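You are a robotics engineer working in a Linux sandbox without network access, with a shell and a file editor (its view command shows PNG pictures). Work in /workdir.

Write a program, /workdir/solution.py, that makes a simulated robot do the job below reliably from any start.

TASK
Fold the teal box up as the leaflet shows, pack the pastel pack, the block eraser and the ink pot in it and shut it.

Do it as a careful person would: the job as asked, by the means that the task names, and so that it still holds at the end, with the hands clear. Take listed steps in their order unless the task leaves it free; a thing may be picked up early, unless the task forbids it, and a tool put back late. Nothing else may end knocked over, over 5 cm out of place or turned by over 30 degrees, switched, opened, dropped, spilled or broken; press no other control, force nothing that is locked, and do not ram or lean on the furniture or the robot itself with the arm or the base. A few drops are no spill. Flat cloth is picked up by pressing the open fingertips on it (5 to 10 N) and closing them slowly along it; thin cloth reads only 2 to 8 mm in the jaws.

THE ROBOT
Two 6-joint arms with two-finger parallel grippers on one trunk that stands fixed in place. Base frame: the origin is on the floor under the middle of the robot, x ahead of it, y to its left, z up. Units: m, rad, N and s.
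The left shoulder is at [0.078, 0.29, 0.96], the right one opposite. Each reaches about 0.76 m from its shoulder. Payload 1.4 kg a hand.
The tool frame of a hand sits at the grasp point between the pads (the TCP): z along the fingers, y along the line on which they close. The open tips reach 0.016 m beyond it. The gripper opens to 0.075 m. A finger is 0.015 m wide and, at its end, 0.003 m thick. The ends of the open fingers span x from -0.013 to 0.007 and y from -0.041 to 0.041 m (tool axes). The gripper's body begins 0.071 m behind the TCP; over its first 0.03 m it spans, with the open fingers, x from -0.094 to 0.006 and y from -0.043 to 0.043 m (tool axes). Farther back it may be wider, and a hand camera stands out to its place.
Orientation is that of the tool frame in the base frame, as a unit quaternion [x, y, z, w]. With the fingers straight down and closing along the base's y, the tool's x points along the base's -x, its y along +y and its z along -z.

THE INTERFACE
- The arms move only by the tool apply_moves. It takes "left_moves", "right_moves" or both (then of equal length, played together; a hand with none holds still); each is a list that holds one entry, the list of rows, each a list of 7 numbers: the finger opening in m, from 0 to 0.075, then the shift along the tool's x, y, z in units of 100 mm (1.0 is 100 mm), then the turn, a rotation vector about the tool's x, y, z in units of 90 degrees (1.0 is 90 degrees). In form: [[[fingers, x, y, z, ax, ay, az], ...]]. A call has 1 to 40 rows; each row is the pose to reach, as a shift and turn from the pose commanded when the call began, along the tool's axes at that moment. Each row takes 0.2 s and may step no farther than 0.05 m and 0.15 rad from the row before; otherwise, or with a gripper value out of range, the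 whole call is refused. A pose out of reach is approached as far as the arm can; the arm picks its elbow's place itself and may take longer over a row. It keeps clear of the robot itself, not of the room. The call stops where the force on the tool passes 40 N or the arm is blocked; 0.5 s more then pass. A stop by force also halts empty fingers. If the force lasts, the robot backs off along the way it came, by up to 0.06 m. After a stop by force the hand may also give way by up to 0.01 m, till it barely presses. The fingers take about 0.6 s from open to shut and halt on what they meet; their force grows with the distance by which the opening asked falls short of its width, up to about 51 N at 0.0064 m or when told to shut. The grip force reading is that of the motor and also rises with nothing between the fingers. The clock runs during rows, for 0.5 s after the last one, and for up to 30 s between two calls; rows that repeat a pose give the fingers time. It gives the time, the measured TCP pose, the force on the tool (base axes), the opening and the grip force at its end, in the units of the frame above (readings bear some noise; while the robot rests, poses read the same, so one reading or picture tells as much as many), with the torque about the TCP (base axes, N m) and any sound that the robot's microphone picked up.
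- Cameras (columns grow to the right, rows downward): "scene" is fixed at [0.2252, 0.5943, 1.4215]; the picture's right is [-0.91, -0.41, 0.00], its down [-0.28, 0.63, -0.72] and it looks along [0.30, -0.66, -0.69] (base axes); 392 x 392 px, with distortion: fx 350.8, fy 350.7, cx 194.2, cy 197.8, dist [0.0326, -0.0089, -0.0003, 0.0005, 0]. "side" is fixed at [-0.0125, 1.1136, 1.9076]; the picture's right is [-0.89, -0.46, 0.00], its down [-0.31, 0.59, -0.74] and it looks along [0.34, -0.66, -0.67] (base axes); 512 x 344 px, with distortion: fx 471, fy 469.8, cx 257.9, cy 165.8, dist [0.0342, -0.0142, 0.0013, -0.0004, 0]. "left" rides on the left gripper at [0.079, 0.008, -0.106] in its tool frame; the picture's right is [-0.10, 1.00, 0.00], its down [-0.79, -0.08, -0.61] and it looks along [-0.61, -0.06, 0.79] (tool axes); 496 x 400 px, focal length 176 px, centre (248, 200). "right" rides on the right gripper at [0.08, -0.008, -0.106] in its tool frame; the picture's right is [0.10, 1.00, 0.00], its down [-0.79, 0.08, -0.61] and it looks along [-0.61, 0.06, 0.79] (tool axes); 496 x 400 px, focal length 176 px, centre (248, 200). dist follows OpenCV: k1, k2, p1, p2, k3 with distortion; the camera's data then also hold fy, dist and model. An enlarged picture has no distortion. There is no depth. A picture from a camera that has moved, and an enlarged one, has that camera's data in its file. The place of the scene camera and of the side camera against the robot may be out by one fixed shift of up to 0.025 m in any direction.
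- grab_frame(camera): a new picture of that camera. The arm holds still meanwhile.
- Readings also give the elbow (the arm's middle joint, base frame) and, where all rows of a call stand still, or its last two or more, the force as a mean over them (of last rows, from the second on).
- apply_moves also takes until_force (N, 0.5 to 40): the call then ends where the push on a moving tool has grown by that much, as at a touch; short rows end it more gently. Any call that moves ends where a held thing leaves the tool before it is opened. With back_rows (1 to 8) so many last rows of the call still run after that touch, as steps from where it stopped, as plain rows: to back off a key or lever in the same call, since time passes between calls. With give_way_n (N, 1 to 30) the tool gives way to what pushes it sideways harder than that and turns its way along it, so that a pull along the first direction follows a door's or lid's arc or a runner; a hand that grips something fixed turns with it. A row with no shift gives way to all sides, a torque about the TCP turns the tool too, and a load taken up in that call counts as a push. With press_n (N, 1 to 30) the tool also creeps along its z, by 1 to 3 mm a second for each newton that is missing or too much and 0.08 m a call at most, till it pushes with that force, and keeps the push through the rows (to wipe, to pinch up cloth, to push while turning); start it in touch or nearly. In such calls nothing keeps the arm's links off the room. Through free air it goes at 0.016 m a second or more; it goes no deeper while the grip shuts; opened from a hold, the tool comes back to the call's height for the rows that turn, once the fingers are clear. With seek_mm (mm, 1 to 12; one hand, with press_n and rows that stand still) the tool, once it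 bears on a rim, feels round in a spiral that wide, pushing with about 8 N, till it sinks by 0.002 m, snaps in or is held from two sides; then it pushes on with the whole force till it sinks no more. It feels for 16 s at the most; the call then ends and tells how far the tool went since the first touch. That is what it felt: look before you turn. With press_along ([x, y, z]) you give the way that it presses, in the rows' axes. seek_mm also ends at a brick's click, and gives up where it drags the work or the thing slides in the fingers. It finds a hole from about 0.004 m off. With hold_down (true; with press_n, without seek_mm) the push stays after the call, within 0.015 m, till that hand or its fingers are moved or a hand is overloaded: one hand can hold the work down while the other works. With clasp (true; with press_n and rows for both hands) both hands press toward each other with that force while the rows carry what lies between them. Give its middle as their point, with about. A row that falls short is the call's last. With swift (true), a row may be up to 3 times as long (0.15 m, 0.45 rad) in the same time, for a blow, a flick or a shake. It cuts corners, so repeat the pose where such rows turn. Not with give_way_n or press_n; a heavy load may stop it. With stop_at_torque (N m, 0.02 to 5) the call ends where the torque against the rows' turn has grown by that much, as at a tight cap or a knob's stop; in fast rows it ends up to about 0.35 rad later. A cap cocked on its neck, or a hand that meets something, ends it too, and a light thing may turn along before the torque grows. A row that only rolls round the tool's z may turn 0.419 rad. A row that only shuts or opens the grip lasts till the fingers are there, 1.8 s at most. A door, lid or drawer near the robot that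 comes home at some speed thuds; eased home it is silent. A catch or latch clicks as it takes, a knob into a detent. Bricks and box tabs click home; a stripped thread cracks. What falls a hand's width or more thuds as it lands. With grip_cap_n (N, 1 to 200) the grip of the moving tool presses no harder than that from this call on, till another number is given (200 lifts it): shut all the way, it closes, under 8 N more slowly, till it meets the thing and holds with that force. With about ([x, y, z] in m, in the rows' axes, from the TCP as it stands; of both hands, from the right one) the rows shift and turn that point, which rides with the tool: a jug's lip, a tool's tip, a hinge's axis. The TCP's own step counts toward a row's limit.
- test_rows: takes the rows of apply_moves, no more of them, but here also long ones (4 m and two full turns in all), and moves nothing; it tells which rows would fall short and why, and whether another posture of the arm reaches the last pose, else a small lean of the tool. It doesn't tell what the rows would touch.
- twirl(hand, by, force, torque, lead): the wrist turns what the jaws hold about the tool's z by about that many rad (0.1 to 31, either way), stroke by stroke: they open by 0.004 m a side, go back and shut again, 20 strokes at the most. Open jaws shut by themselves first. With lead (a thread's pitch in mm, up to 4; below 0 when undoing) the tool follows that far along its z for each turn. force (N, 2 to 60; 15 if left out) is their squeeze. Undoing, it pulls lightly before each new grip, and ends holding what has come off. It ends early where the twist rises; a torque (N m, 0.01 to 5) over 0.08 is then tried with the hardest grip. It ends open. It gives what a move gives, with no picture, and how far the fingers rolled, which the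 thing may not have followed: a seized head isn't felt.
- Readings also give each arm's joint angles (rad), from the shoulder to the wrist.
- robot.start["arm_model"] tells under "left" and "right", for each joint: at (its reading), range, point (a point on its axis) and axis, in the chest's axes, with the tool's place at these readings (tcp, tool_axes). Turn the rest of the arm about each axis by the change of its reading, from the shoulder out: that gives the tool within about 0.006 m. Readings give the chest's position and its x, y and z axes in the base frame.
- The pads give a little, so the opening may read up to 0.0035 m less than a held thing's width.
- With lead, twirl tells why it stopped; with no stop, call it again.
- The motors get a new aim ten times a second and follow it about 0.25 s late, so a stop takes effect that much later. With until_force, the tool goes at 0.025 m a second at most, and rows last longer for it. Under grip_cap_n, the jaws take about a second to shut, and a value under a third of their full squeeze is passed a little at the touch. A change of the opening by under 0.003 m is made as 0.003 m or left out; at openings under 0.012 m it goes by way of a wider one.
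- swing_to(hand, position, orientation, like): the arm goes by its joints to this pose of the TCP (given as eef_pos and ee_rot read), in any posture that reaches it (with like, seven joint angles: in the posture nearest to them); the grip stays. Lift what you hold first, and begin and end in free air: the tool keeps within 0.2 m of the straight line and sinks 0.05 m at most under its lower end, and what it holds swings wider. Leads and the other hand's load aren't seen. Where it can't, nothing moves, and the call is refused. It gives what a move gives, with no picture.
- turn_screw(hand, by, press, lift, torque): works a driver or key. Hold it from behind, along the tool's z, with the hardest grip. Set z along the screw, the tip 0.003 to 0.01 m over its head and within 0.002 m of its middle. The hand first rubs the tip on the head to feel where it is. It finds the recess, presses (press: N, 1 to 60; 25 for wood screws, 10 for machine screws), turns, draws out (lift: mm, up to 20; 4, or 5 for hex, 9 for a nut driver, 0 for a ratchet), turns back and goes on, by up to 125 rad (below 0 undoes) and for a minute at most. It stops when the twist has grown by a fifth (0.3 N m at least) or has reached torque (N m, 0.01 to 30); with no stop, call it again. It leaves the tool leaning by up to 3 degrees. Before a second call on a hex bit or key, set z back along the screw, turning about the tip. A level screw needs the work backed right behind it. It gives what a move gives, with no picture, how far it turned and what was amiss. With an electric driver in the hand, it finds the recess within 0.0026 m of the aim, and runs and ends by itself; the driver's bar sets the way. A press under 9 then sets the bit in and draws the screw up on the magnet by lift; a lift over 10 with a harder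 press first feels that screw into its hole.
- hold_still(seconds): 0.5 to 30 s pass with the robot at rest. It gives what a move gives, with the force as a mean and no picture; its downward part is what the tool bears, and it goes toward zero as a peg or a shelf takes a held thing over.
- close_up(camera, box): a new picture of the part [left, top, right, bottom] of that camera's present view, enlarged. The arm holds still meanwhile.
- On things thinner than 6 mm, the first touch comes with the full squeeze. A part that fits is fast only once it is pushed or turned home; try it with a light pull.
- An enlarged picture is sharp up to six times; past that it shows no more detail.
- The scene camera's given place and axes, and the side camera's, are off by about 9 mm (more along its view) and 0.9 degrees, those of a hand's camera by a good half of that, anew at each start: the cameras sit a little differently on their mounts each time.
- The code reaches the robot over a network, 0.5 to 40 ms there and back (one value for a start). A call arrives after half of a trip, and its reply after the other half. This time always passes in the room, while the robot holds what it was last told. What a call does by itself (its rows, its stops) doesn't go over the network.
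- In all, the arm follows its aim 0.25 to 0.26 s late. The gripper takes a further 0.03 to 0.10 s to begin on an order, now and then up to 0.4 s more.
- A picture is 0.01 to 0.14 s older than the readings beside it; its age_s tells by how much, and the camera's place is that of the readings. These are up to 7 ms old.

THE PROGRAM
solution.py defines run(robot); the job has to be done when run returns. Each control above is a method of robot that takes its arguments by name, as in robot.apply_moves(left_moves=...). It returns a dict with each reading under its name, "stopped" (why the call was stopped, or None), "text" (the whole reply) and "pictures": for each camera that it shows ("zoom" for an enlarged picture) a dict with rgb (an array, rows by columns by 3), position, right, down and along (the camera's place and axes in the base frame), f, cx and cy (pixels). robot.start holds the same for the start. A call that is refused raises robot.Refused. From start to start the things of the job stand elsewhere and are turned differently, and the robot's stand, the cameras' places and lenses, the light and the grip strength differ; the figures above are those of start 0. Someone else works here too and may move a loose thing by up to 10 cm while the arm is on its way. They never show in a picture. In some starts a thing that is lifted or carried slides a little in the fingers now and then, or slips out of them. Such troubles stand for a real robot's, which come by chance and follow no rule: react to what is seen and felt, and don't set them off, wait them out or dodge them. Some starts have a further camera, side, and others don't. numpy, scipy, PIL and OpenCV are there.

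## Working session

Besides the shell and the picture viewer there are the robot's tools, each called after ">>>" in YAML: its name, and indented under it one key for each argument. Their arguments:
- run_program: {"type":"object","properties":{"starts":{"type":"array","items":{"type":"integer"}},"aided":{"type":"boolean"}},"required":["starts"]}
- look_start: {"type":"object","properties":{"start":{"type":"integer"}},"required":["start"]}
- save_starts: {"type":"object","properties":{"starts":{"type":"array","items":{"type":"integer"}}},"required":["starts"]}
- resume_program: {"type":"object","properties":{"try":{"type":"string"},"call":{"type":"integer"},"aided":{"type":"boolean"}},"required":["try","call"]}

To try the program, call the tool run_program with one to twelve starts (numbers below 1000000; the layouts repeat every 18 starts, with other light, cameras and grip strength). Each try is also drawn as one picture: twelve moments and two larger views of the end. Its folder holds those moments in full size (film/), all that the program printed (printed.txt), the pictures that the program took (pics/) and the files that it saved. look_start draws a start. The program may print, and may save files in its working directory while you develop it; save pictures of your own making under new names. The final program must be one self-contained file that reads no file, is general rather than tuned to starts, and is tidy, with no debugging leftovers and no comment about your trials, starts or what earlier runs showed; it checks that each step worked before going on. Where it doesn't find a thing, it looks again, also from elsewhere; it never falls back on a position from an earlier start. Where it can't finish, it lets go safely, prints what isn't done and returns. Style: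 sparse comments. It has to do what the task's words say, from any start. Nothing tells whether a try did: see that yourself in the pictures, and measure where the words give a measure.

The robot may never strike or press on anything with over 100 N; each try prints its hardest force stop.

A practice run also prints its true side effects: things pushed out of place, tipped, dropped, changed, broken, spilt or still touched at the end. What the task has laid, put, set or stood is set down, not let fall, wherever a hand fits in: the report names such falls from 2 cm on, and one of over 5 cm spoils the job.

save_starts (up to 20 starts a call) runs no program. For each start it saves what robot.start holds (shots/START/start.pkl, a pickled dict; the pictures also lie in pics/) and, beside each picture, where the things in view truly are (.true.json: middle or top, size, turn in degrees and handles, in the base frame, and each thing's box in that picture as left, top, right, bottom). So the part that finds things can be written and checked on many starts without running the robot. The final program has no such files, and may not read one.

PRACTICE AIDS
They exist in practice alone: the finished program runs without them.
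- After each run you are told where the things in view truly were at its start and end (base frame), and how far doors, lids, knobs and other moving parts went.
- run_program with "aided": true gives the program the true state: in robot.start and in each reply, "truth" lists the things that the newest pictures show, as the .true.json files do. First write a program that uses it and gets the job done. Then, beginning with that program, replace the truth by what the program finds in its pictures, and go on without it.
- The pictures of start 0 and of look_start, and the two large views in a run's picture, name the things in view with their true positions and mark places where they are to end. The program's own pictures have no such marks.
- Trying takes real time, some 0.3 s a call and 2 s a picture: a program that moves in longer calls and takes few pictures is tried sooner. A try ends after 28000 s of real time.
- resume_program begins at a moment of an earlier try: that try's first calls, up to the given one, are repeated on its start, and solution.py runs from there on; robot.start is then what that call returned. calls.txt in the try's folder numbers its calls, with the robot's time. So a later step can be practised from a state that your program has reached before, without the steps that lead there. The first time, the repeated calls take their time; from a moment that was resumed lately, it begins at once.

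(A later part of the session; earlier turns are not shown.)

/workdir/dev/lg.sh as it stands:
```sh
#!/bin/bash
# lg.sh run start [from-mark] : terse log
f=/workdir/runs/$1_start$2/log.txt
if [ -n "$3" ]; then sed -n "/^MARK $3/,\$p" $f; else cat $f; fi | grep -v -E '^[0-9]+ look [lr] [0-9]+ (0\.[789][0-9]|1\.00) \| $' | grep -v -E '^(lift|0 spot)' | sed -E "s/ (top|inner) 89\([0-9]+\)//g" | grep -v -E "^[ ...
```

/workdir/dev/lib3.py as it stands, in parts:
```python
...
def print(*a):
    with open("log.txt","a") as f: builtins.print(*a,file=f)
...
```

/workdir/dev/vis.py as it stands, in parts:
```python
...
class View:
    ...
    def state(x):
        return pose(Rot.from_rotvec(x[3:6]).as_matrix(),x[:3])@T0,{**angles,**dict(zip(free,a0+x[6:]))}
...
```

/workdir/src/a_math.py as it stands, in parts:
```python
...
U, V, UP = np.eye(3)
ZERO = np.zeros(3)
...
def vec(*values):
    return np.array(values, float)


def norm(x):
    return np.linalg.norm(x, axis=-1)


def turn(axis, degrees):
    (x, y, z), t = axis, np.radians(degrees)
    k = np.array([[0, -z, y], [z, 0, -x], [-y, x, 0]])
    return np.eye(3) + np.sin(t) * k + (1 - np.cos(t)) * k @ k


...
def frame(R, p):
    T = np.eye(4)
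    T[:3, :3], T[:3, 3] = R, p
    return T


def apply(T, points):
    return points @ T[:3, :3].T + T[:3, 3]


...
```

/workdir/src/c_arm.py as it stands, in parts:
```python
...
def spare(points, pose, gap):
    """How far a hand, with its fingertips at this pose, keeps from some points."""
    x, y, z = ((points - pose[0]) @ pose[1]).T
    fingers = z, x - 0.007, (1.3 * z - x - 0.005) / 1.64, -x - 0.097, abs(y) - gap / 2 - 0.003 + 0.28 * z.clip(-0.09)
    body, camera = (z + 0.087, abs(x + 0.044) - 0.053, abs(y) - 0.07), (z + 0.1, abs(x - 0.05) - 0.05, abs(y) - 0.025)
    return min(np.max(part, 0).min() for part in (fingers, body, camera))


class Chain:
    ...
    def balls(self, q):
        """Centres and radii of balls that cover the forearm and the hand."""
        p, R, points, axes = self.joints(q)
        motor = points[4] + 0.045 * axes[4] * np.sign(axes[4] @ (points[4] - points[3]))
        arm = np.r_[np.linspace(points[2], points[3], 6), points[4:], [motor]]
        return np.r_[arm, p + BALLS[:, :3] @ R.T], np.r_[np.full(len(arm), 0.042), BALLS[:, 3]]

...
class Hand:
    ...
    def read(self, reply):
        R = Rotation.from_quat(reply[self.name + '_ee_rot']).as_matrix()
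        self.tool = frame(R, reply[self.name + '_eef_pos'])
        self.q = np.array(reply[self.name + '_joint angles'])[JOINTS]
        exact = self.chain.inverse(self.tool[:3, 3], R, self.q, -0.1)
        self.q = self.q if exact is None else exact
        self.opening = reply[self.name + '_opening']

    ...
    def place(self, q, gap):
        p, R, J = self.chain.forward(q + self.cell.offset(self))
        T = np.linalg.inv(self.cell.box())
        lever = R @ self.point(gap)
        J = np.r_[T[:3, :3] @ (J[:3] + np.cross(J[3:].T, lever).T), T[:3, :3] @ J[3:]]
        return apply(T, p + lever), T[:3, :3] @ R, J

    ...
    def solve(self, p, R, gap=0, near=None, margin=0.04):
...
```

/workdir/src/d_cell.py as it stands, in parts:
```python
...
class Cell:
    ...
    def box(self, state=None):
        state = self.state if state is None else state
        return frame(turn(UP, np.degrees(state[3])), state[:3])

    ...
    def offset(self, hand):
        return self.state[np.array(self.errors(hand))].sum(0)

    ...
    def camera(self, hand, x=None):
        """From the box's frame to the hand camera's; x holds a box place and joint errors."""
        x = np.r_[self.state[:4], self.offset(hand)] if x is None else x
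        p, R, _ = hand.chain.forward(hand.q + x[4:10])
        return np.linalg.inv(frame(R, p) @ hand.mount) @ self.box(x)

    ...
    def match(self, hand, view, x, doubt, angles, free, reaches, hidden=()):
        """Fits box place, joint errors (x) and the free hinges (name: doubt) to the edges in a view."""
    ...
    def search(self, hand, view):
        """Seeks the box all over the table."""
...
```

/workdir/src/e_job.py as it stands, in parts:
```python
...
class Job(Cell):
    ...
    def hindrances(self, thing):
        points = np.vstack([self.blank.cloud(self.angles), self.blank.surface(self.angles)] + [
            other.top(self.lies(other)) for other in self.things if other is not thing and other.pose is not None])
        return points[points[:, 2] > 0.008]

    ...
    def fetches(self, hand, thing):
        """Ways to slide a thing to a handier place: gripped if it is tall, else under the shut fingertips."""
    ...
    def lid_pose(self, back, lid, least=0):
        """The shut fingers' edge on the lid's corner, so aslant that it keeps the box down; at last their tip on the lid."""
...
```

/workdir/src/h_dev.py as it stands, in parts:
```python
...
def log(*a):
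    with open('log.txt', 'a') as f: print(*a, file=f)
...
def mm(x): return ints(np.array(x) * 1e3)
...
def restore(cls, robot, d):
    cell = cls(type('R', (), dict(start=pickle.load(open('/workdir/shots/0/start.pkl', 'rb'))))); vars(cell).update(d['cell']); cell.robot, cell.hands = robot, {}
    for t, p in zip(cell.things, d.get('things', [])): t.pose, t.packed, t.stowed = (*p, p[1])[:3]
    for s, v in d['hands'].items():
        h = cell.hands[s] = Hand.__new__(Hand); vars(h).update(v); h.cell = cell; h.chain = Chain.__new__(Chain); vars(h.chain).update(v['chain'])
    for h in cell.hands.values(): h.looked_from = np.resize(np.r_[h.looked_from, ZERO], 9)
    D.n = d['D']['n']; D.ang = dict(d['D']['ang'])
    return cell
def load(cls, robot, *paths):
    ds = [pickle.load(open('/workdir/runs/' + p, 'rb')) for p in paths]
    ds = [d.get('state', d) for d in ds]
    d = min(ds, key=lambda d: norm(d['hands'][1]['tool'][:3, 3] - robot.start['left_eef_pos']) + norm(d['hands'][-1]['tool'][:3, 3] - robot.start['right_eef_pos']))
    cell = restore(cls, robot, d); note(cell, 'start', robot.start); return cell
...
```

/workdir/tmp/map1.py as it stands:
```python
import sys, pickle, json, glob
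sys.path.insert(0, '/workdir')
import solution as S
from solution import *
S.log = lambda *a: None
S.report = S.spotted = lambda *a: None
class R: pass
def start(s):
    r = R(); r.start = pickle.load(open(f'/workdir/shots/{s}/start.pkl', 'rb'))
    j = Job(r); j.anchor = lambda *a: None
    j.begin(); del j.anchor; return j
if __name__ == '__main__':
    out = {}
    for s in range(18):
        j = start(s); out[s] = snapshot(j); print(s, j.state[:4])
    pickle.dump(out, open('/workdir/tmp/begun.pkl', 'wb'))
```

```bash
cd /workdir && W=170 dev/lg.sh 067 58 07 | grep -v -E 'spot|drop' | head -90
```

```text
MARK 07 260 t508 {'LFE': 90, 'top': 88, 'inner': 91, 'front': 89, 'LS': 89, 'RFE': 90, 'LBE': 87, 'RS': 90, 'RBE': 86}
berth 312,90 0.0 gain 0.095
265 carried l@-79,67,27 e1,-1,-1 f0,0,1 g2 | box 0.313 0.082 -1 t0 LS 89
274 hold r@159,-44,-3 e-3,1,-6 f1,8,-18 g0 | 
278 edge l@159,122,-2 e-3,-6,-2 f0,-14,1 g42 | 
pry 5/-1/7 13/-1/12 13/-1/12 14/-1/12 14/-1/13 19/-1/16 112/13/81
287 look r 118 0.83 LBE 90(87) | LW 41
291 look r 127 0.80 LBE 90(87) LW 44(41) | 
292 hold r@160,-46,-2 e-2,-1,-5 f0,5,-21 g0 | 
302 over l@163,71,13 e1,-4,1 f1,-4,-3 g41 | LW 150
305 look r 115 0.82 LBE 90(87) | LW 93
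MARK 08 305 t597 {'LFE': 90, 'top': 88, 'inner': 91, 'front': 89, 'LS': 89, 'RFE': 90, 'LBE': 87, 'RS': 90, 'RBE': 86, 'LW': 93}
312 hold l@159,42,-3 e-3,-3,-6 f0,-8,-18 g0 | 
316 edge r@159,-124,1 e-3,4,1 f0,15,-1 g41 | 
pry 9/-1/7 14/-0/11 14/-0/11 18/-0/14 19/-1/14 20/-0/15 30/-0/21 29/-0/22 46/1/35
327 look l 85 0.72 | RW 38
333 hold l@161,48,-2 e-1,3,-5 f0,-5,-19 g0 | 
344 over r@162,-73,11 e0,3,-1 f0,5,-2 g40 | RW 159
347 look l 89 0.79 RBE 90(86) LBE 90(87) RW 95(98) | RW 98
MARK 09 347 t680 {'LFE': 90, 'top': 88, 'inner': 91, 'front': 89, 'LS': 89, 'RFE': 90, 'LBE': 87, 'RS': 90, 'RBE': 86, 'LW': 93, 'RW': 98}
berth 360,100 0.0 gain 0.111
355 carried l@49,108,25 e-1,0,-2 f0,0,1 g2 | box 0.356 0.085 -3 t0
361 look r 294 0.83 LW 96(93) | 
362 hold r@-18,-66,0 e-6,-8,-3 f1,1,-22 g0 | 
plan back (5, 56)
366 look l 135 0.79 LW 96(93) | 
369 raised l@57,114,119 e16,17,18 f-7,-4,0 g2 | box 0.336 0.089 7 t30 back 20 LW 91 lid 11
373 look l 92 0.46 LW 103(93) back 31(7) | box 0.336 0.088 4 t15 back 7 LW 93 lid 0
373 !! raise the back wall: the box is not seen where it should be  | 
380 look l 226 0.77 LBE 81(87) | box 0.333 0.089 3 t0 back 5 lid -1
berth 358,100 0.0 gain 0.067
390 carried l@36,98,27 e-2,-1,-1 f0,0,1 g2 | box 0.357 0.085 -2 t0
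396 look r 301 0.83 LW 96(93) | 
397 hold r@-14,-65,-1 e-2,-7,-4 f0,1,-20 g0 | 
plan back (5, 56)
401 look l 134 0.77 | box 0.356 0.087 -2 t0
404 raised l@49,117,112 e8,20,11 f-3,-4,-2 g5 | box 0.332 0.090 9 t25 back 33 lid 5
408 look l 144 0.78 LW 96(93) | box 0.339 0.089 4 t0 back 11 lid 1
berth 358,100 0.0 gain 0.052
412 look l 142 0.83 | lid -2
415 carried l@28,98,25 e-1,-1,-2 f0,1,1 g2 | box 0.358 0.087 -1 t0
417 look l 117 0.83 | box 0.356 0.087 -2 t0
422 hold r@-15,-66,-1 e-3,-8,-4 f0,1,-20 g0 | 
plan back (5, 56)
429 raised l@40,107,98 e-1,10,-3 f-4,-1,2 g3 | box 0.340 0.091 8 t0 back 71 RBE 88 LW 85 lid 5
433 look l 139 0.75 | box 0.352 0.089 1 t0 back 34 RBE 87 LW 90 lid 0
MARK 10 433 t889 {'LFE': 90, 'top': 88, 'inner': 91, 'front': 89, 'LS': 89, 'RFE': 90, 'LBE': 88, 'back': 34, 'RS': 89, 'RBE': 87, 'LW': 90, 'RW': 97}
berth 318,100 0.0 gain 0.042
441 carried l@-26,104,27 e0,2,0 f0,0,1 g2 | box 0.320 0.093 0 t0
443 look l 155 0.81 | box 0.322 0.092 -1 t0
plan flap -25 52 120 0
449 straddled l@206,16,93 e-1,1,0 f0,0,0 g65 | 
450 forked l@205,15,97 e-1,0,5 f1,-1,-2 g5 | box 0.314 0.094 -1 t5 back 31 lid 2 flap 44
451 rolled l@186,19,74 e-20,4,-8 f2,-1,-1 g6 | box 0.286 0.101 -2 t14 flap 56
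452 rolled l@191,18,42 e-22,3,-17 f2,-1,-1 g6 | box 0.297 0.101 -2 t27 flap 87
453 rolled l@199,18,26 e-15,3,-18 f2,-1,0 g6 | box 0.313 0.103 -3 t30 lid 0 flap 108
   >> 455 stopped in row 7 (left hand): the held thing left the tool; the commanded pose is now the measured one
458 look l 274 0.70 | box 0.317 0.085 0 t0 flap 64
MARK 11 458 t941 {'LFE': 90, 'top': 88, 'inner': 91, 'front': 89, 'LS': 89, 'RFE': 90, 'LBE': 87, 'back': 31, 'RS': 89, 'RBE': 86, 'LW': 90, 'RW': 97, 'flap': 64}
berth 365,120 0.0 gain 0.201
465 carried l@52,124,24 e0,0,-2 f0,0,1 g2 | box 0.364 0.105 -2 t0
plan pastel pack 6 45 -24/0 0/0 -3,-49
plan pastel pack 6 45 -21/0 0/0 -3,-49
478 took r@72,-215,0 e0,0,-2 f0,0,-1 g45 | 
479 over r@-1,-45,60 e2,4,0 f0,-1,0 g45 | 
485 put r@-2,-47,4 e1,2,-1 f0,0,-2 g45 | 
489 look r 176 0.74 LW 92(90) | 
MARK 12 489 t995 {'LFE': 90, 'top': 88, 'inner': 91, 'front': 89, 'LS': 89, 'RFE': 90, 'LBE': 87, 'back': 31, 'RS': 89, 'RBE': 86, 'LW': 90, 'RW': 97, 'flap': 64}
plan ink pot 6 32 15/32 90/32 -3,56
492 look r 70 0.88 LW 92(90) | 
plan ink pot 6 32 27/32 90/32 -3,56
497 took r@260,-158,2 e0,1,0 f0,0,-2 g34 | 
498 over r@-1,58,60 e2,2,0 f0,-1,0 g34 | 
504 put r@-4,55,7 e-1,-1,2 f0,0,-2 g34 | 
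508 look r 128 0.83 LW 92(90) | box 0.362 0.105 -2 t0
MARK 13 508 t1029 {'LFE': 90, 'top': 88, 'inner': 91, 'front': 89, 'LS': 89, 'RFE': 90, 'LBE': 87, 'back': 31, 'RS': 89, 'RBE': 86, 'LW': 90, 'RW': 97, 'flap': 64}
plan block eraser 3 0 -82/39 -82/39 49,-219
511 look r 0 0.00 LW 92(90) | 
plan block eraser 3 0 -82/42 -82/42 49,-219
515 took r@348,-144,13 e-2,-2,-3 f1,0,-5 g0 | 
   >> 516 heard: thud
516 put r@49,-224,14 e1,-5,-2 f1,1,-5 g0 | box 0.423 0.197 -59 t161
520 look r 0 0.00 LW 92(90) | 
plan block eraser 6 28 -1/8 0/8 -3,7
524 look r 1 0.00 LW 92(90) | 
plan block eraser 6 28 0/8 0/8 -3,7
529 took r@48,-228,-1 e-1,0,-3 f0,0,0 g27 | 
530 over r@4,14,64 e7,7,4 f0,-1,0 g27 | 
531 look r 0 0.00 LW 92(90) | 
536 put r@-3,7,3 e0,0,-2 f0,0,-1 g27 | 
```

```bash
cd /workdir && W=200 dev/lg.sh 067 63 14 | head -50
```

```text
MARK 14 444 t888 {'front': 89, 'top': 86, 'inner': 93, 'LFE': 90, 'RFE': 90, 'LS': 89, 'RS': 89, 'back': 39, 'LBE': 86, 'RBE': 87, 'LW': 90, 'RW': 93, 'flap': 64}
453 look r 197 0.82 LW 93(90) flap 62(64) | 
459 lid l@61,1,145 e-2,1,1 f0,-1,-1 g0 r@-71,-27,34 e0,1,1 f1,1,-1 g0 | box 0.380 0.095 -1 t0 back 88 lid 7 flap 67
461 lid l@40,-6,144 e-1,-3,6 f1,-3,-6 g0 r@-71,-28,33 e0,0,0 f1,1,-1 g0 | box 0.380 0.092 -2 t0 RBE 90 lid 13
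463 lid l@19,-14,136 e-1,-7,8 f3,-4,-9 g0 r@-71,-28,33 e0,0,0 f1,1,-1 g0 | back 91 lid 24
464 69 felt 59 l@-2,-9,94 e10,0,4 f-3,2,0 g0 r@-71,-28,34 e0,0,1 f1,1,-1 g0 | box 0.381 0.090 -2 t0 lid 47
465 69 felt 64 l@-6,-9,86 e6,0,3 f-1,0,-1 g0 r@-71,-28,34 e0,0,1 f1,1,-1 g0 | lid 53
469 over r@-25,-50,106 e-1,0,-1 f2,-1,0 g60 | box 0.396 0.091 6 t0 lid 58 flap 76
475 caged r@-22,-53,90 e1,-3,-2 f1,-1,0 g60 l@82,-44,39 e10,-4,11 f-2,-3,-7 g0 | box 0.403 0.090 9 t0 LBE 90 lid 66
477 tucked r@-11,-54,99 e14,-4,8 f2,0,-1 g25 l@79,-48,37 e7,-8,9 f-7,-1,-6 g0 | box 0.401 0.089 9 t0 lid 46 flap 111
478 in r@-15,-66,73 e16,-16,-1 f0,-1,1 g25 l@57,-49,37 e-14,-9,9 f-4,-1,-7 g0 | box 0.379 0.086 9 t0 lid 38 flap 79
479 upright r@-34,-64,58 e-2,-14,-12 f0,0,0 g25 l@70,-46,37 e-2,-6,9 f0,0,-2 g0 | back 78 RBE 88 lid 52 flap 81
480 press r@-37,-61,42 e-3,-11,-7 f1,1,-1 g28 l@73,-45,36 e2,-5,8 f0,0,-2 g0 | back 73 LBE 88 lid 58 flap 104
484 held r@-38,-64,35 e-5,-14,-15 f1,0,1 g28 | back 51 RBE 87 lid 38 flap 70
488 look l 161 0.56 LW 92(90) back 58(51) lid 27(38) flap 85(70) | LBE 86
berth 360,100 0.0 gain 0.036
493 look l 89 0.53 LW 92(90) back 54(28) lid 23(59) flap 83(114) | back 28 lid 59 flap 114
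501 carried l@24,114,28 e0,0,0 f0,0,0 g2 | box 0.382 0.099 -1 t0 back 25 lid 36
503 look l 103 0.54 back 50(25) lid 22(36) flap 88(114) | 
507 look l 57 0.28 LW 94(90) back 48(25) lid 20(36) flap 88(71) | flap 71
509 look r 145 0.58 back 50(25) lid 22(36) flap 88(71) | 
515 lid l@68,-9,148 e-2,-6,5 f0,0,-3 g0 r@-70,-27,34 e1,1,1 f1,0,-1 g0 | back 40 lid 67
516 lid l@42,-5,142 e2,-2,4 f0,-1,-3 g0 r@-70,-27,34 e1,1,1 f1,0,-1 g0 | back 45 lid 74
520 lid l@27,-11,140 e8,-4,12 f-3,-5,-11 g0 r@-73,-27,33 e-2,1,0 f1,1,-1 g0 | box 0.379 0.099 0 t0 RBE 108 lid 72
521 69 felt 33 l@31,-21,138 e42,-12,47 f-1,-2,-10 g0 r@-72,-28,33 e-1,0,0 f1,1,-1 g0 | box 0.381 0.092 0 t0 RBE 113
522 69 felt 33 l@33,-25,136 e45,-16,58 f3,-7,-15 g0 r@-71,-28,33 e0,0,0 f1,1,-1 g0 | box 0.383 0.089 -1 t0 back 49
523 69 felt 32 l@41,-26,133 e53,-17,68 f4,-8,-17 g0 r@-71,-28,33 e0,0,0 f1,1,-1 g0 | back 39 lid 80 LW 95 RW 96
524 69 felt 64 l@8,-25,79 e19,-16,27 f-1,2,-7 g0 r@-71,-28,33 e0,0,0 f1,1,-1 g0 | inner 94 back 17 lid 132 LW 111 RW 145
526 over r@-24,-51,107 e-1,-1,0 f1,0,0 g61 | back 21 RBE 148 lid 130 LW 100 RW 143
532 caged r@-27,-54,87 e-3,-4,-5 f0,0,1 g61 l@78,-52,61 e7,-12,33 f1,-7,-22 g0 | box 0.476 0.056 3 t0 RS 89 back 46 lid 118 LW 103 RW 156
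534 tucked r@-5,-57,102 e20,-7,10 f-1,-1,1 g26 l@73,-52,58 e1,-12,30 f-4,-6,-21 g0 | back 49 lid 116 LW 104
535 in r@-13,-62,78 e18,-12,4 f-2,-1,1 g26 l@72,-52,57 e0,-12,29 f-4,-6,-21 g0 | back 50 RW 158
536 upright r@-32,-59,61 e0,-9,-9 f-1,-1,1 g26 l@75,-51,61 e4,-11,33 f1,-3,-9 g0 | lid 115
537 press r@-35,-56,45 e-1,-6,-5 f0,0,0 g26 l@75,-51,61 e4,-11,33 f1,-3,-9 g0 | back 51
541 held r@-42,-63,36 e-8,-13,-13 f0,0,1 g26 | top 84 back 50 RBE 92 lid 78 LW 100 RW 96
545 look l 13 0.08 RBE 87(92) LBE 85(104) back 88(50) lid 71(78) flap 54(70) | LBE 104 LW 92
545 !! shut the lid: the box is not seen where it should be  | 
549 look l 77 0.53 RBE 88(92) LBE 95(104) LW 65(92) back 82(50) lid 88(78) flap 24(70) | 
552 look r 58 0.67 RBE 88(92) LBE 78(104) RW 69(96) back 78(50) lid 72(78) flap 86(70) | 
555 look l 56 0.39 RBE 88(92) LBE 84(104) LW 99(92) back 71(50) lid 90(78) flap 86(70) | 
556 !! shut the lid: the box was not found  | 
558 look l 61 0.60 RBE 76(92) LBE 86(104) LW 79(92) back 79(50) lid 90(78) flap 66(70) | 
561 look r 57 0.66 RBE 82(92) LBE 78(104) RW 69(96) back 78(50) lid 71(78) flap 86(70) | 
564 look l 83 0.37 RBE 88(92) LBE 86(104) LW 102(92) back 86(50) lid 94(78) flap 45(70) | 
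565 !! shut the lid: the box was not found  | 
567 look l 79 0.46 RBE 88(92) LBE 86(104) RW 70(96) back 82(50) lid 94(78) flap 27(70) | 
570 look r 62 0.34 RBE 67(92) LBE 86(104) back 80(50) lid 98(78) flap 86(70) | 
573 look l 80 0.37 RBE 88(92) LBE 86(104) LW 102(92) back 85(50) lid 94(78) flap 45(70) | 
574 !! shut the lid: the box was not found  | 
576 look l 151 0.62 RBE 88(92) LBE 75(104) LW 98(92) back 24(50) lid 92(78) flap 75(70) | 
```

View /workdir/runs/067_start58/film.png

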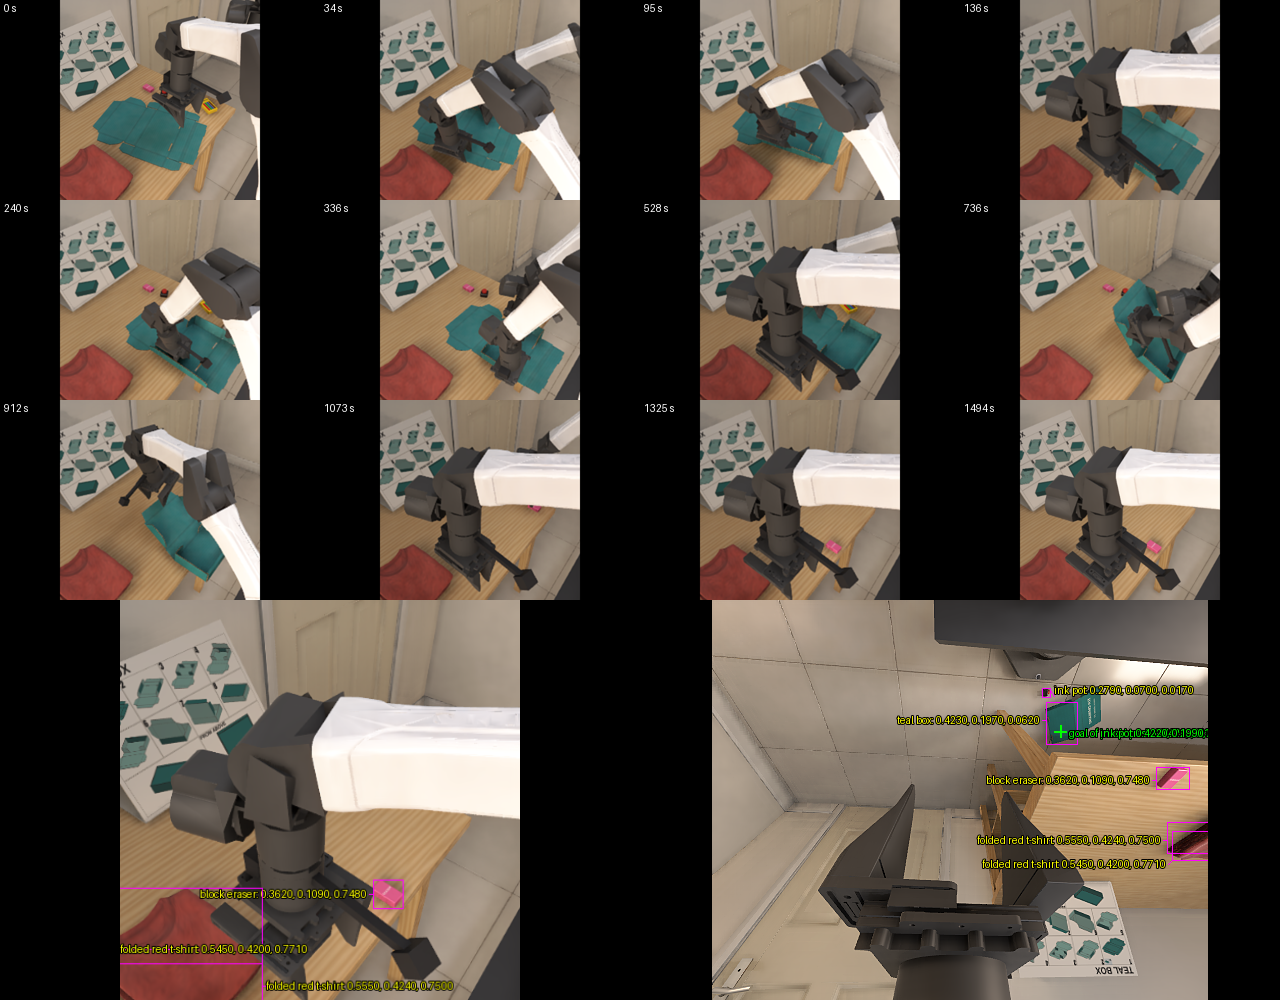

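```bash
cd /workdir && ls runs/067_start58/ | grep -E '5[01][0-9]' ; ls runs/067_start58/pics | tail -70 | tr '\n' ' '; sed -n '/^MARK 13/,/^520/p' runs/067_start58/log.txt | cut -c1-200; python3 - <<'EOF'
import pickle
for s in (58,63):
    d=pickle.load(open('/workdir/runs/067_start%d/state_13.pkl'%s,'rb'))
    print(d['cell']['edge'], d['cell']['state'][:4])
EOF
```

```text
fit_508.jpg
fit_511.jpg
look_508.pkl
look_511.pkl
spot_508.pkl
spot_511.pkl
578_right.json 578_right.png 586_right.json 586_right.png 595_right.json 595_right.png 601_left.json 601_left.png 603_right.json 603_right.png 610_left.json 610_left.png 613_right.json 613_right.png 616_left.json 616_left.png 619_left.json 619_left.png 622_right.json 622_right.png 626_left.json 626_left.png 629_left.json 629_left.png 632_right.json 632_right.png 635_left.json 635_left.png 638_left.json 638_left.png 642_right.json 642_right.png 645_left.json 645_left.png 648_left.json 648_left.png 651_right.json 651_right.png 654_left.json 654_left.png 657_left.json 657_left.png 661_right.json 661_right.png 664_left.json 664_left.png 667_left.json 667_left.png 670_right.json 670_right.png 673_left.json 673_left.png 676_left.json 676_left.png 680_right.json 680_right.png 683_left.json 683_left.png 686_left.json 686_left.png 689_right.json 689_right.png 692_left.json 692_left.png 695_left.json 695_left.png 698_right.json 698_right.png 702_left.json 702_left.png MARK 13 508 t1029 {'LFE': 90, 'top': 88, 'inner': 91, 'front': 89, 'LS': 89, 'RFE': 90, 'LBE': 87, 'back': 31, 'RS': 89, 'RBE': 86, 'LW': 90, 'RW': 97, 'flap': 64}
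plan block eraser 3 0 -82/39 -82/39 49,-219
511 look r 0 0.00 LW 92(90) | 
511 spot r eraser 0.90 350,-142,-91 err 2,-5,-1
plan block eraser 3 0 -82/42 -82/42 49,-219
515 took r@348,-144,13 e-2,-2,-3 f1,0,-5 g0 | 
   >> 516 heard: thud
516 put r@49,-224,14 e1,-5,-2 f1,1,-5 g0 | box 0.423 0.197 -59 t161
520 look r 0 0.00 LW 92(90) | 
0.30500000000000005 [ 0.36236342  0.11442827  0.73931421 -0.00427097]
0.22500000000000003 [0.36338425 0.09936387 0.7407851  0.00382777]
```

```bash
cd /workdir && for r in 066 067; do for d in runs/${r}_start*; do echo "== $d $(grep -E '^[0-9]+ (69 felt|over r@-[23]|caged)' $d/log.txt | sed -E 's/ r@-7[0-9].* g0 \|/ |/; s/ f-?[0-9]+,-?[0-9]+,-?[0-9]+ g[0-9]+//g; s/^[0-9]+ (69 )?//; s/ t0//' | grep -v 'over.*g[234]' | head -5 | sed -E 's/over r@[^|]*\|/OVER/; s/caged r@[^|]*l@[^ ]* (e[^ ]*) \|/CAGED \1/; s/l@[^ ]* //' | tr '\n' ';' | cut -c1-260)"; done; done
```

```text
== runs/066_start33 felt 60 e9,-1,3 | lid 56;felt 66 e2,0,0 | lid 64;OVER ;CAGED e1,0,0 LBE 90 RBE 90;
== runs/066_start37 OVER ;OVER ;felt 60 e10,1,2 | lid 56;felt 65 e5,1,-1 | lid 64;OVER ;
== runs/066_start38 felt 59 e9,-1,4 | box 0.368 0.092 0 lid 56;felt 67 e2,1,-1 | lid 66;OVER ;CAGED e-2,0,1 box 0.368 0.092 -1 LBE 90 lid 64 RBE 90;
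== runs/066_start39 OVER ;felt 61 e6,0,2 | lid 60;felt 65 e3,1,-1 | lid 64;OVER ;CAGED e-1,0,0 box 0.362 0.095 -1 RBE 90 LBE 90;
== runs/066_start40 
== runs/066_start41 OVER ;felt 60 e9,-1,3 | lid 55;felt 66 e2,0,-1 | lid 64;OVER ;CAGED e-1,1,1 LBE 90 RBE 90 lid 65;
== runs/066_start42 OVER ;felt 60 e10,1,3 | lid 58;felt 66 e2,1,-1 | lid 66;OVER ;CAGED e-1,0,-1 LBE 90 lid 65 RBE 90;
== runs/066_start44 felt 61 e8,0,2 | lid 59;felt 65 e3,1,-1 | lid 65;OVER ;CAGED e1,0,-1 RBE 90 LBE 90;
== runs/066_start45 
== runs/066_start48 OVER ;felt 60 e8,0,2 | lid 58;felt 65 e2,0,0 | lid 64;OVER ;CAGED e0,0,0 LBE 90 RBE 90;
== runs/066_start49 felt 60 e8,1,3 | lid 59;felt 66 e3,2,-1 | lid 66;OVER ;CAGED e-1,1,-1 LBE 90 RBE 90;
== runs/066_start52 
== runs/067_start53 OVER ;felt 59 e11,0,5 | box 0.361 0.090 -2 lid 52;felt 66 e4,0,0 | lid 63;OVER ;CAGED e1,0,0 LBE 90 RBE 90 lid 66;
== runs/067_start54 OVER ;felt 60 e9,0,3 | lid 60;felt 66 e2,0,-2 | lid 68;OVER ;CAGED e0,0,0 LBE 90 lid 66 RBE 90;
== runs/067_start55 OVER ;felt 60 e10,1,3 | lid 54;felt 65 e4,1,0 | lid 62;OVER ;CAGED e-2,0,0 RBE 90 LBE 90 lid 65;
== runs/067_start56 felt 60 e9,0,4 | lid 57;felt 66 e2,0,0 | lid 66;OVER ;CAGED e0,-1,0 LBE 90 RBE 90 lid 64;
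== runs/067_start57 felt 60 e8,0,3 | box 0.369 0.088 -1 lid 59;felt 66 e2,1,-2 | lid 67;OVER ;CAGED e0,0,1 box 0.366 0.088 -2 RBE 90 LBE 90;
== runs/067_start58 
== runs/067_start59 felt 61 e8,1,2 | lid 60;felt 66 e1,1,-2 | lid 68;OVER ;CAGED e-2,1,-1 box 0.350 0.109 1 LBE 90 RBE 90 lid 63;
== runs/067_start60 OVER ;felt 59 e11,0,4 | lid 55;felt 66 e4,1,0 | lid 64;OVER ;CAGED e1,1,-1 LBE 90 lid 66 RBE 90;
== runs/067_start61 felt 59 e10,0,3 | lid 55;felt 66 e3,1,-1 | lid 64;OVER ;CAGED e1,1,0 RBE 90 LBE 90 lid 63;
== runs/067_start62 felt 63 e4,2,0 | lid 61;OVER ;CAGED e-2,0,0 RBE 90 lid 64 LBE 90;
== runs/067_start63 felt 59 e10,0,4 | box 0.381 0.090 -2 lid 47;felt 64 e6,0,3 | lid 53;OVER box 0.396 0.091 6 lid 58 flap 76;CAGED e10,-4,11 box 0.403 0.090 9 LBE 90 lid 66;felt 33 e42,-12,47 | box 0.381 0.092 0 RBE 113;
== runs/067_start64 OVER ;felt 61 e7,0,1 | lid 61;OVER lid 64;CAGED e-1,1,1 box 0.349 0.113 1 LBE 90 RBE 90 lid 62;
```

```bash
cd /workdir && cat tmp/dry.py | head -70; cat tmp/rep7.py; ls runs/067_start58/*.txt; head -c 600 runs/067_start58/printed.txt; sed -n 1,8p runs/067_start58/log.txt
```

```text
"""Dry run: perfect tracking, no physics."""
from map2 import *
S.say = lambda *a: None
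class Dry(Job):
    low = 1; jm = 9
    def call(self, control, **a):
        if control == 'apply_moves':
            for h in self.hands.values():
                if h.name + '_moves' in a: h.q, h.tool, h.opening = h.aim, h.sent, h.gap
        if control == 'swing_to':
            h = self.hands[1 if a['hand'] == 'left' else -1]; h.q = np.array(a['like'])[JOINTS]
        return dict(text='', stopped=None)
    def look(self, hand): self.unsure = {}
    def survey(self): raise Trouble('survey')
    def peek(self, hand, held=None): self.unsure = {}
_expand = Hand.expand
def expand(self, stop, count):
    first = self.aim
    c = _expand(self, stop, count)
    for t in np.linspace(0, 1, min(count, 4) + 1)[1:]:
        q = first + t * (self.aim - first)
        self.cell.low = min(self.cell.low, self.apart(q))
    for k in c:
        p, R, _ = self.chain.forward(k[:6]); x, _, z = (p + HULL @ R.T).T
        self.cell.keep = min(getattr(self.cell, 'keep', 1), np.maximum(x - 0.162, z - 0.858).min())
    return c
Hand.expand = expand
def dry(x, y, yaw, **angles):
    j = get(0); j.__class__ = Dry
    j.state[:] = 0; j.state[:4] = x, y, 0.74, np.radians(yaw); j.angles = {k.replace('_', ' '): v for k, v in angles.items()}
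    for h in j.hands.values(): j.anchor(h, h.parked())
    return j
SID = dict(left_side=79, right_side=79)
EAR = dict(SID, left_front_ear=85, right_front_ear=85, left_back_ear=85, right_back_ear=85)
FRO = dict({k: 89 for k in EAR}, front=89, top=89, inner=89)
WIN = dict(FRO, left_wing=83, right_wing=83)
BAC = dict(WIN, back=38, lid=3)
FLA = dict(BAC, flap=79)
def attempt(j, f):
    plans = []
    S.log = lambda *a: plans.append(a)
    try: f(j)
    except Trouble as e: return 'X', plans
    return '%d/%d' % (min(j.low * 1e3, 99), min(j.keep * 1e3, 99)), plans
def front(j):
    j.raise_front(); j.clicks = 0; j.roll_front()
STEPS = dict(
    ears=(SID, lambda j: [j.fold_ear(s, e) for s in (-1, 1) for e in (1, -1)], lambda P: ','.join(p[2].split(',')[1] for p in P if p[0] == 'plan')),
    rock=(EAR, lambda j: j.rock(), lambda P: ' '.join(str(p[1:]) for p in P)),
    front=(dict(EAR, front=28), front, lambda P: ' '.join(p[1] for p in P)),
    sprung=(dict(EAR, front=53, top=48, inner=63), lambda j: j.roll_front(), lambda P: ''),
    wings=(FRO, lambda j: [j.fold_up(s, 'wing') for s in (1, 1, -1, -1)], lambda P: ','.join(p[2][6:] for p in P[::2])),
    back=(WIN, lambda j: j.raise_back(), lambda P: ' '.join(ints(p[1]) for p in P)),
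    flap=(BAC, lambda j: j.fold_flap(), lambda P: ' '.join(ints(np.r_[p[1:4], p[4] * 100]) for p in P)),
    shut=(FLA, lambda j: (j.lower_lid(), j.tuck_flap()), lambda P: ''))
if __name__ == '__main__':
    for name in sys.argv[2:]:
        ang, f, show = STEPS[name]; print('==', name)
        xs = eval(sys.argv[1])
        for x in xs:
            row = []
            for y in 0.06, 0.11, 0.16:
                r, P = attempt(dry(x, y, 0, **ang), f); row.append('%-24s' % (r + ' ' + show(P)))
            print(x, *row, flush=True)
from map1 import *
xs, ys = np.arange(0.75, 0.1, -0.002), np.arange(0.55, -0.35, -0.002)
G = np.stack([*np.meshgrid(xs, ys, indexing='ij'), np.full((len(xs), len(ys)), 0.74)], -1)
tiles = []
for d in sys.argv[1:]:
    st = pickle.load(open('/workdir/runs/%s/state_00.pkl' % d, 'rb'))
    j = restore(Job, R(), st)
    sp = sorted(glob.glob('/workdir/runs/%s/spot_*.pkl' % d))[0]
    im = np.zeros((*G.shape[:2], 3), 'u1')
    L = [l for l in open('/workdir/runs/%s/log.txt' % d) if ' spot ' in l][0].split()[0]
    pics = sorted(glob.glob('/workdir/runs/%s/pics/*_left.png' % d))
    f = pics[0] if L == '0' else [p for p in pics if abs(json.load(open(p[:-4] + '.json'))['position'][1] - 0.15) < 0.03][2]
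    meta = json.load(open(f[:-4] + '.json')); v = View(dict(meta, rgb=cv2.imread(f)[..., ::-1].copy()))
    s0 = restore(Job, R(), pickle.load(open(sp, 'rb'))['state']); h = s0.hands[1]
    P = apply(s0.camera(h) @ np.linalg.inv(s0.box()), G); at = v.pixel(P).astype('f4')
    im = cv2.remap(v.rgb, at[..., 0], at[..., 1], cv2.INTER_LINEAR)[..., ::-1].copy()
    c = j.clearance(G.reshape(-1, 3)).reshape(G.shape[:2])
    im[abs(c) < 0.0015] = (0, 255, 0)
    for x in np.arange(0.2, 0.71, 0.1):
        for y in np.arange(-0.3, 0.55, 0.1): cv2.circle(im, (int((0.55 - y) / 0.002), int((0.75 - x) / 0.002)), 3 if abs(y) < 0.01 else 1, (255, 0, 0), -1)
    cv2.putText(im, d, (3, 18), 0, 0.6, (255, 255, 255), 2); tiles.append(im)
cv2.imwrite('v.png', np.vstack([np.hstack(tiles[i:i + 3]) for i in range(0, len(tiles), 3)]))
runs/067_start58/calls.txt
runs/067_start58/log.txt
runs/067_start58/printed.txt
Setback while trying to fold up the right side: a move was cut short.
Setback while trying to raise the back wall: the box is not seen where it should be.
Setback while trying to shut the lid: the box is not seen where it should be.
Setback while trying to shut the lid: the box was not found.
Setback while trying to shut the lid: the box was not found.
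Setback while trying to shut the lid: the box was not found.
Setback while trying to shut the lid: the box was not found.
Setback while trying to shut the lid: the box was not found.
Setback while trying to shut the lid: the box was not found.
Stips -17.1,-16.5 8.1,5.0 8.1,5.0 8.1,5.0 8.1,5.0 | 5.6,4.2 5.7,5.0 5.7,4.5 5.9,4.5 5.8,4.5 |
tips -1.4,7.0 -1.5,7.5 -1.6,7.5 -1.6,7.2 -1.5,7.5 | 0.4,7.8 0.4,8.2 0.3,7.5 0.4,8.2 0.4,8.2 |
27 look l 287 0.98 | box 0.500 0.120 16 t0
27 spot l pack 0.83 -131,-202,53 err 1,-1,3
27 spot l eraser 0.57 157,-214,61 err 5,0,-11
27 spot l pot 0.00 
27 spot r pack 0.86 -129,-203,48 err 3,-1,-2
27 spot r eraser 0.72 156,-213,77 err 4,1,5
```

```bash
cd /workdir && sed -n '/^MARK 14/,/^459/p' runs/067_start63/log.txt | cut -c1-200; for s in 53 55 61; do sed -n '/^MARK 14/,/69 felt/p' runs/067_start$s/log.txt | cut -c1-170; done; python3 - <<'EOF'
import pickle, numpy as np, glob
np.set_printoptions(precision=1, suppress=True, linewidth=200)
for s in (63,53,55,61):
    fs = sorted(glob.glob('/workdir/runs/067_start%d/look_*.pkl'%s))
    n = pickle.load(open('/workdir/runs/067_start%d/state_14.pkl'%s,'rb'))['D']['n']
    for f in [f for f in fs if n < int(f[-7:-4])][:3]:
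        st = pickle.load(open(f,'rb'))['state']['cell']['state']
        print(s, f[-7:-4], st[:3]*1e3, np.degrees(st[4:10]), np.degrees(st[10:16]), '|', np.degrees(st[16:22]+st[22:28]))
EOF
```

```text
MARK 14 444 t888 {'front': 89, 'top': 86, 'inner': 93, 'LFE': 90, 'RFE': 90, 'LS': 89, 'RS': 89, 'back': 39, 'LBE': 86, 'RBE': 87, 'LW': 90, 'RW': 93, 'flap': 64}
451 look l 88 0.75 top 89(86) inner 89(93) | 
453 look r 197 0.82 top 89(86) inner 89(93) LW 93(90) flap 62(64) | 
459 lid l@61,1,145 e-2,1,1 f0,-1,-1 g0 r@-71,-27,34 e0,1,1 f1,1,-1 g0 | box 0.380 0.095 -1 t0 back 88 lid 7 flap 67
MARK 14 420 t857 {'front': 89, 'LFE': 90, 'top': 88, 'inner': 91, 'LS': 90, 'back': 38, 'LBE': 87, 'RFE': 90, 'RS': 89, 'RBE': 86, 'RW': 94, 'LW': 91, 'flap': 64}
426 look l 96 0.94 | 
428 look r 163 0.80 | 
433 lid l@64,1,150 e1,1,6 f0,-2,-3 g0 r@-70,-25,35 e1,3,2 f0,0,0 g0 | back 90 lid 7 flap 70
436 lid l@31,-11,140 e-10,-8,2 f3,-5,-11 g0 r@-70,-25,35 e1,3,2 f0,0,0 g0 | box 0.361 0.090 -3 t0 back 91 lid 22
437 lid l@10,-5,118 e-9,2,-9 f4,-4,-7 g0 r@-70,-25,35 e1,3,2 f0,0,0 g0 | lid 38
438 69 felt 59 l@-1,-9,96 e11,0,5 f-3,1,0 g0 r@-70,-25,35 e1,3,2 f0,0,0 g0 | box 0.361 0.090 -2 t0 lid 52
MARK 14 494 t994 {'inner': 91, 'top': 88, 'front': 89, 'RFE': 90, 'LFE': 90, 'RS': 89, 'LS': 89, 'back': 40, 'RBE': 87, 'LBE': 86, 'RW': 92, 'LW': 90, 'flap': 64}
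501 look l 80 0.82 | 
503 look r 228 0.84 LW 92(90) | 
507 lid l@60,0,141 e-3,0,-2 f-1,-1,-1 g0 r@-71,-26,34 e0,2,1 f0,0,0 g0 | box 0.363 0.103 2 t0 back 91 lid 11 flap 65
508 lid l@41,-2,139 e0,1,1 f1,-2,-2 g0 r@-71,-26,34 e0,2,1 f0,0,0 g0 | box 0.363 0.103 3 t0 lid 20
509 lid l@17,-7,127 e-3,0,-1 f1,-3,-3 g0 r@-71,-26,34 e0,2,1 f0,0,0 g0 | lid 34
510 69 felt 60 l@-1,-8,94 e10,1,3 f-2,1,0 g0 r@-71,-26,34 e0,2,1 f0,0,0 g0 | lid 54
MARK 14 422 t878 {'front': 89, 'top': 87, 'inner': 92, 'RFE': 90, 'RS': 89, 'back': 36, 'LFE': 90, 'LS': 89, 'RBE': 84, 'LBE': 86, 'RW': 94, 'flap': 64, 'LW': 91}
427 look l 83 0.81 inner 89(92) | 
429 look r 144 0.68 inner 89(92) LW 94(91) | 
433 lid l@60,1,143 e-3,1,-1 f0,-1,-1 g0 r@-72,-26,34 e-1,2,1 f1,0,0 g0 | box 0.359 0.104 0 t0 back 91 lid 11 flap 70
434 lid l@41,-3,140 e0,0,2 f1,-2,-3 g0 r@-72,-26,34 e-1,2,1 f1,0,0 g0 | lid 20
435 lid l@16,-8,127 e-4,-1,0 f2,-3,-3 g0 r@-72,-25,34 e-1,3,1 f1,0,-1 g0 | lid 35
436 69 felt 59 l@-2,-9,94 e10,0,3 f-3,1,0 g0 r@-72,-25,35 e-1,3,2 f1,0,0 g0 | lid 55
63 451 [363.5  99.3 740.7] [-1.5  0.1  0.9  3.6 -1.7  1.5] [ 0.   0.1 -0.3  0.3  0.2 -0.1] | [ 0.   0.5  0.3  3.9 -1.3 -1.3]
63 453 [364.9  98.4 740.8] [-1.3  0.2  0.7  3.8 -1.7  1.6] [ 0.3  0.5  0.6  1.4 -0.5  0. ] | [-0.2  0.4  0.5  3.8 -1.3 -1.5]
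63 488 [363.1  99.1 741. ] [-1.4  0.2  0.7  3.8 -1.7  1.5] [ 0.4  0.5  0.7  1.5 -0.6 -0.1] | [-0.5  0.3  0.1  4.1 -1.3 -1.8]
53 426 [360.8  99.  738.7] [-2.5 -0.4  1.5  0.  -1.3 -0.6] [ 0.1  0.  -0.  -0.2  0.1 -0.5] | [ 0.9  0.2  0.9 -2.3 -0.6  3.4]
53 428 [361.2  98.7 738.6] [-2.5 -0.3  1.4  0.  -1.4 -0.5] [ 0.2  0.4  0.4  0.2 -0.4 -0. ] | [ 0.9  0.2  0.9 -2.4 -0.6  3.3]
53 459 [360.9  98.9 738.4] [-2.4 -0.3  1.5 -0.  -1.4 -0.6] [ 0.2  0.4  0.4  0.2 -0.5 -0.1] | [ 0.9 -0.3  1.2 -2.6 -1.1  2.9]
55 501 [360.3  97.9 740.1] [ 3.1 -0.7  0.6 -1.8  4.1 -1.2] [ 0.2  0.1  0.1  0.3 -0.1 -0.3] | [-1.8  1.4 -0.7  4.2 -0.3 -0.4]
55 503 [360.7  97.7 740.1] [ 3.2 -0.6  0.5 -1.7  4.1 -1.2] [ 0.1  0.3  0.3  0.4  0.2 -0.1] | [-1.8  1.4 -0.7  4.2 -0.3 -0.4]
55 532 [360.7  97.8 739.9] [ 3.2 -0.6  0.6 -1.8  4.1 -1.2] [ 0.1  0.3  0.3  0.4  0.2 -0.2] | [-1.8  1.  -0.2  4.  -0.7 -0.3]
61 427 [361.   99.8 740.3] [ 0.9 -0.4  0.4 -1.3  1.3  2.8] [-0.   0.  -0.   0.2  0.2 -0.4] | [-1.6  0.7  0.1  1.8 -1.4 -0.9]
61 429 [361.2  99.7 740.3] [ 0.9 -0.3  0.3 -1.2  1.3  2.9] [ 0.1  0.2  0.2  0.3 -0.  -0.2] | [-1.6  0.7  0.2  1.8 -1.4 -0.9]
61 457 [360.7  99.9 740. ] [ 0.9 -0.3  0.4 -1.3  1.3  2.8] [ 0.1  0.2  0.2  0.3 -0.  -0.3] | [-1.7  0.4  0.3  2.3 -1.9 -1.3]
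```

```bash
cd /workdir/tmp && cat > rep8.py <<'EOF'
from map1 import *
import re
rows = []
for d in sorted(glob.glob('/workdir/runs/06[3-7]_start*')):
    try: n = pickle.load(open(d + '/state_14.pkl', 'rb'))['D']['n']
    except Exception: continue
    L = open(d + '/log.txt').read().split('MARK 14')[1].split('\n')
    felt = None; lid = 0
    for l in L:
        m = re.search(r'\|.* lid (\d+)', l)
        if m: lid = int(m[1])
        if ' 69 felt' in l: felt, tl, call = int(l.split()[3]), lid, int(l.split()[0])
        if re.match(r'\d+ over', l): break
    if felt is None: continue
    fs = [f for f in sorted(glob.glob(d + '/look_*.pkl')) if n < int(f[-7:-4]) < call]
    P = [pickle.load(open(f, 'rb')) for f in fs[-2:]]
    if [p['hand'] for p in P] != [1, -1]: continue
    a, b = (restore(Job, R(), p['state']) for p in P)
    h = b.hands[1]; q = h.solve(*b.lid_pose(90, 64)); pb = h.place(q, 0)[0]
    g = a.hands[1]; sa = a.state.copy()
    pa = g.place(q, 0)[0]
    a.state[10:16] = 0; p0 = g.place(q, 0)[0]
    nrm = turn(V, 26)[:, 2]
    rows.append((felt - tl, 500 * (pa - pb) @ nrm, 500 * (p0 - pb) @ nrm))
    print(d[-11:], felt, tl, mm(pa - pb), '%.1f %.1f' % rows[-1][1:])
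r = np.array(rows)
print('with peek', r[:, 0].mean(), r[:, 0].std(), 'without', (r[:, 0] - r[:, 1]).mean(), (r[:, 0] - r[:, 1]).std(), 'lasting only', (r[:, 0] - r[:, 2]).mean(), (r[:, 0] - r[:, 2]).std())
EOF
python3 rep8.py | tail -32
```

```text
066_start33 66 64 3,-3,3 2.1 2.3
066_start37 65 64 4,0,3 2.3 2.6
066_start38 67 66 1,-1,1 0.8 1.7
066_start39 65 64 2,-1,2 1.3 2.0
066_start41 66 64 4,3,3 1.9 2.1
066_start42 66 66 0,-1,1 0.6 1.0
066_start44 65 65 -1,1,0 -0.2 -0.3
066_start48 65 64 1,-2,2 0.9 1.2
066_start49 66 66 3,3,1 1.2 0.5
067_start53 66 63 7,0,5 3.6 3.5
067_start54 66 68 -1,1,2 0.5 0.3
067_start55 65 62 2,-2,3 1.9 3.2
067_start56 66 66 0,1,0 0.0 0.3
067_start57 66 67 -1,-2,1 0.4 1.1
067_start59 66 68 -2,0,-1 -0.9 0.2
067_start60 66 64 3,-1,3 1.8 1.7
067_start61 66 64 3,0,2 1.6 1.8
067_start62 63 61 -1,-3,2 0.7 1.0
067_start63 64 53 14,0,8 6.8 6.6
067_start64 61 61 -1,2,0 -0.1 -0.1
with peek 1.3 2.628687885618983 without -0.06620170526922767 1.3097630229471176 lasting only -0.3314790361321683 1.3842985294525552
```

```bash
cd /workdir/tmp && cat > rep9.py <<'EOF'
from map1 import *
import re
j = restore(Job, R(), pickle.load(open('/workdir/runs/067_start58/spot_511.pkl', 'rb'))['state'])
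S.log = lambda *a: None
t = j.things[1]; h = j.hands[-1]
t.pose = j.box() @ frame(turn(UP, -91), vec(0.350, -0.142, 0))
poses, w = next(j.fetches(h, t))
pts = j.hindrances(t)
print(poses[0][1].round(2), j.angles['back'], j.angles['flap'])
q = None
for p in np.linspace(poses[0][0], poses[-1][0], 13):
    q = h.solve(p, poses[0][1], 0, q)
    c, r = h.chain.balls(q + j.offset(h)); c = apply(np.linalg.inv(j.box()), c)
    d = (norm(c[:, None] - pts) - r[:, None]).min(1)
    print(mm(p), mm([spare(pts, (p, poses[0][1]), 0)]), d.argmin(), mm([d.min()]))
print('edges')
for d in sorted(glob.glob('/workdir/runs/06[3-7]_start*')):
    try: st = pickle.load(open(d + '/state_00.pkl', 'rb'))
    except Exception: continue
    sp = pickle.load(open(sorted(glob.glob(d + '/spot_*.pkl'))[0], 'rb'))['state']
    m = re.search(r'box (0\.\d+) ', open(d + '/log.txt').read())
    s = int(d.split('start')[1]) % 18
    cam = [apply(np.linalg.inv(k.camera(h) @ np.linalg.inv(k.box())), ZERO) for k in [restore(Job, R(), sp)] for h in k.hands.values()]
    if m: print('%d:%.0f/%.0f' % (s, 1e3 * (st['cell']['edge'] - sp['cell']['state'][0] + float(m[1])), 1e3 * (cam[0][0]- sp['cell']['state'][0] + float(m[1]))), end=' ')
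EOF
python3 rep9.py | tr ' ' '\n' | awk '/^edges/{f=1;next} !f{printf "%s ",$0} f{print > "/tmp/e.txt"}'; echo; sort -n /tmp/e.txt | tr '\n' ' '
```

```text
[[-0.14  0.74  0.66]  [ 0.99  0.1   0.09]  [-0.    0.67 -0.74]] 31.669010774404416 63.90551209660462 350,-142,16 10 18 32 325,-148,16 -7 18 7 300,-155,16 -17 18 -18 275,-161,16 -11 18 -10 250,-168,16 -14 18 -15 224,-174,16 -5 18 -1 199,-181,16 11 18 14 174,-187,16 28 18 31 149,-193,16 21 18 41 124,-200,16 21 18 44 99,-206,16 21 18 47 74,-213,16 23 18 50 49,-219,16 29 18 54 
0:240/209 0:240/218 1:284/222 1:284/222 1:285/213 1:288/225 2:238/239 2:239/220 2:240/213 3:192/222 3:240/232 3:241/210 4:315/221 4:323/221 4:323/221 4:324/221 5:280/168 5:289/220 5:290/217 6:191/185 6:191/224 6:191/225 7:172/215 7:192/287 8:193/219 8:194/214 8:195/231 9:238/201 9:238/201 9:238/230 9:244/233 10:271/168 10:283/217 11:207/290 12:169/221 12:171/186 12:171/186 13:188/216 13:194/254 14:238/211 15:191/220 15:202/266 15:202/266 16:193/230 16:194/240 16:194/240 17:179/217 17:190/219 
```

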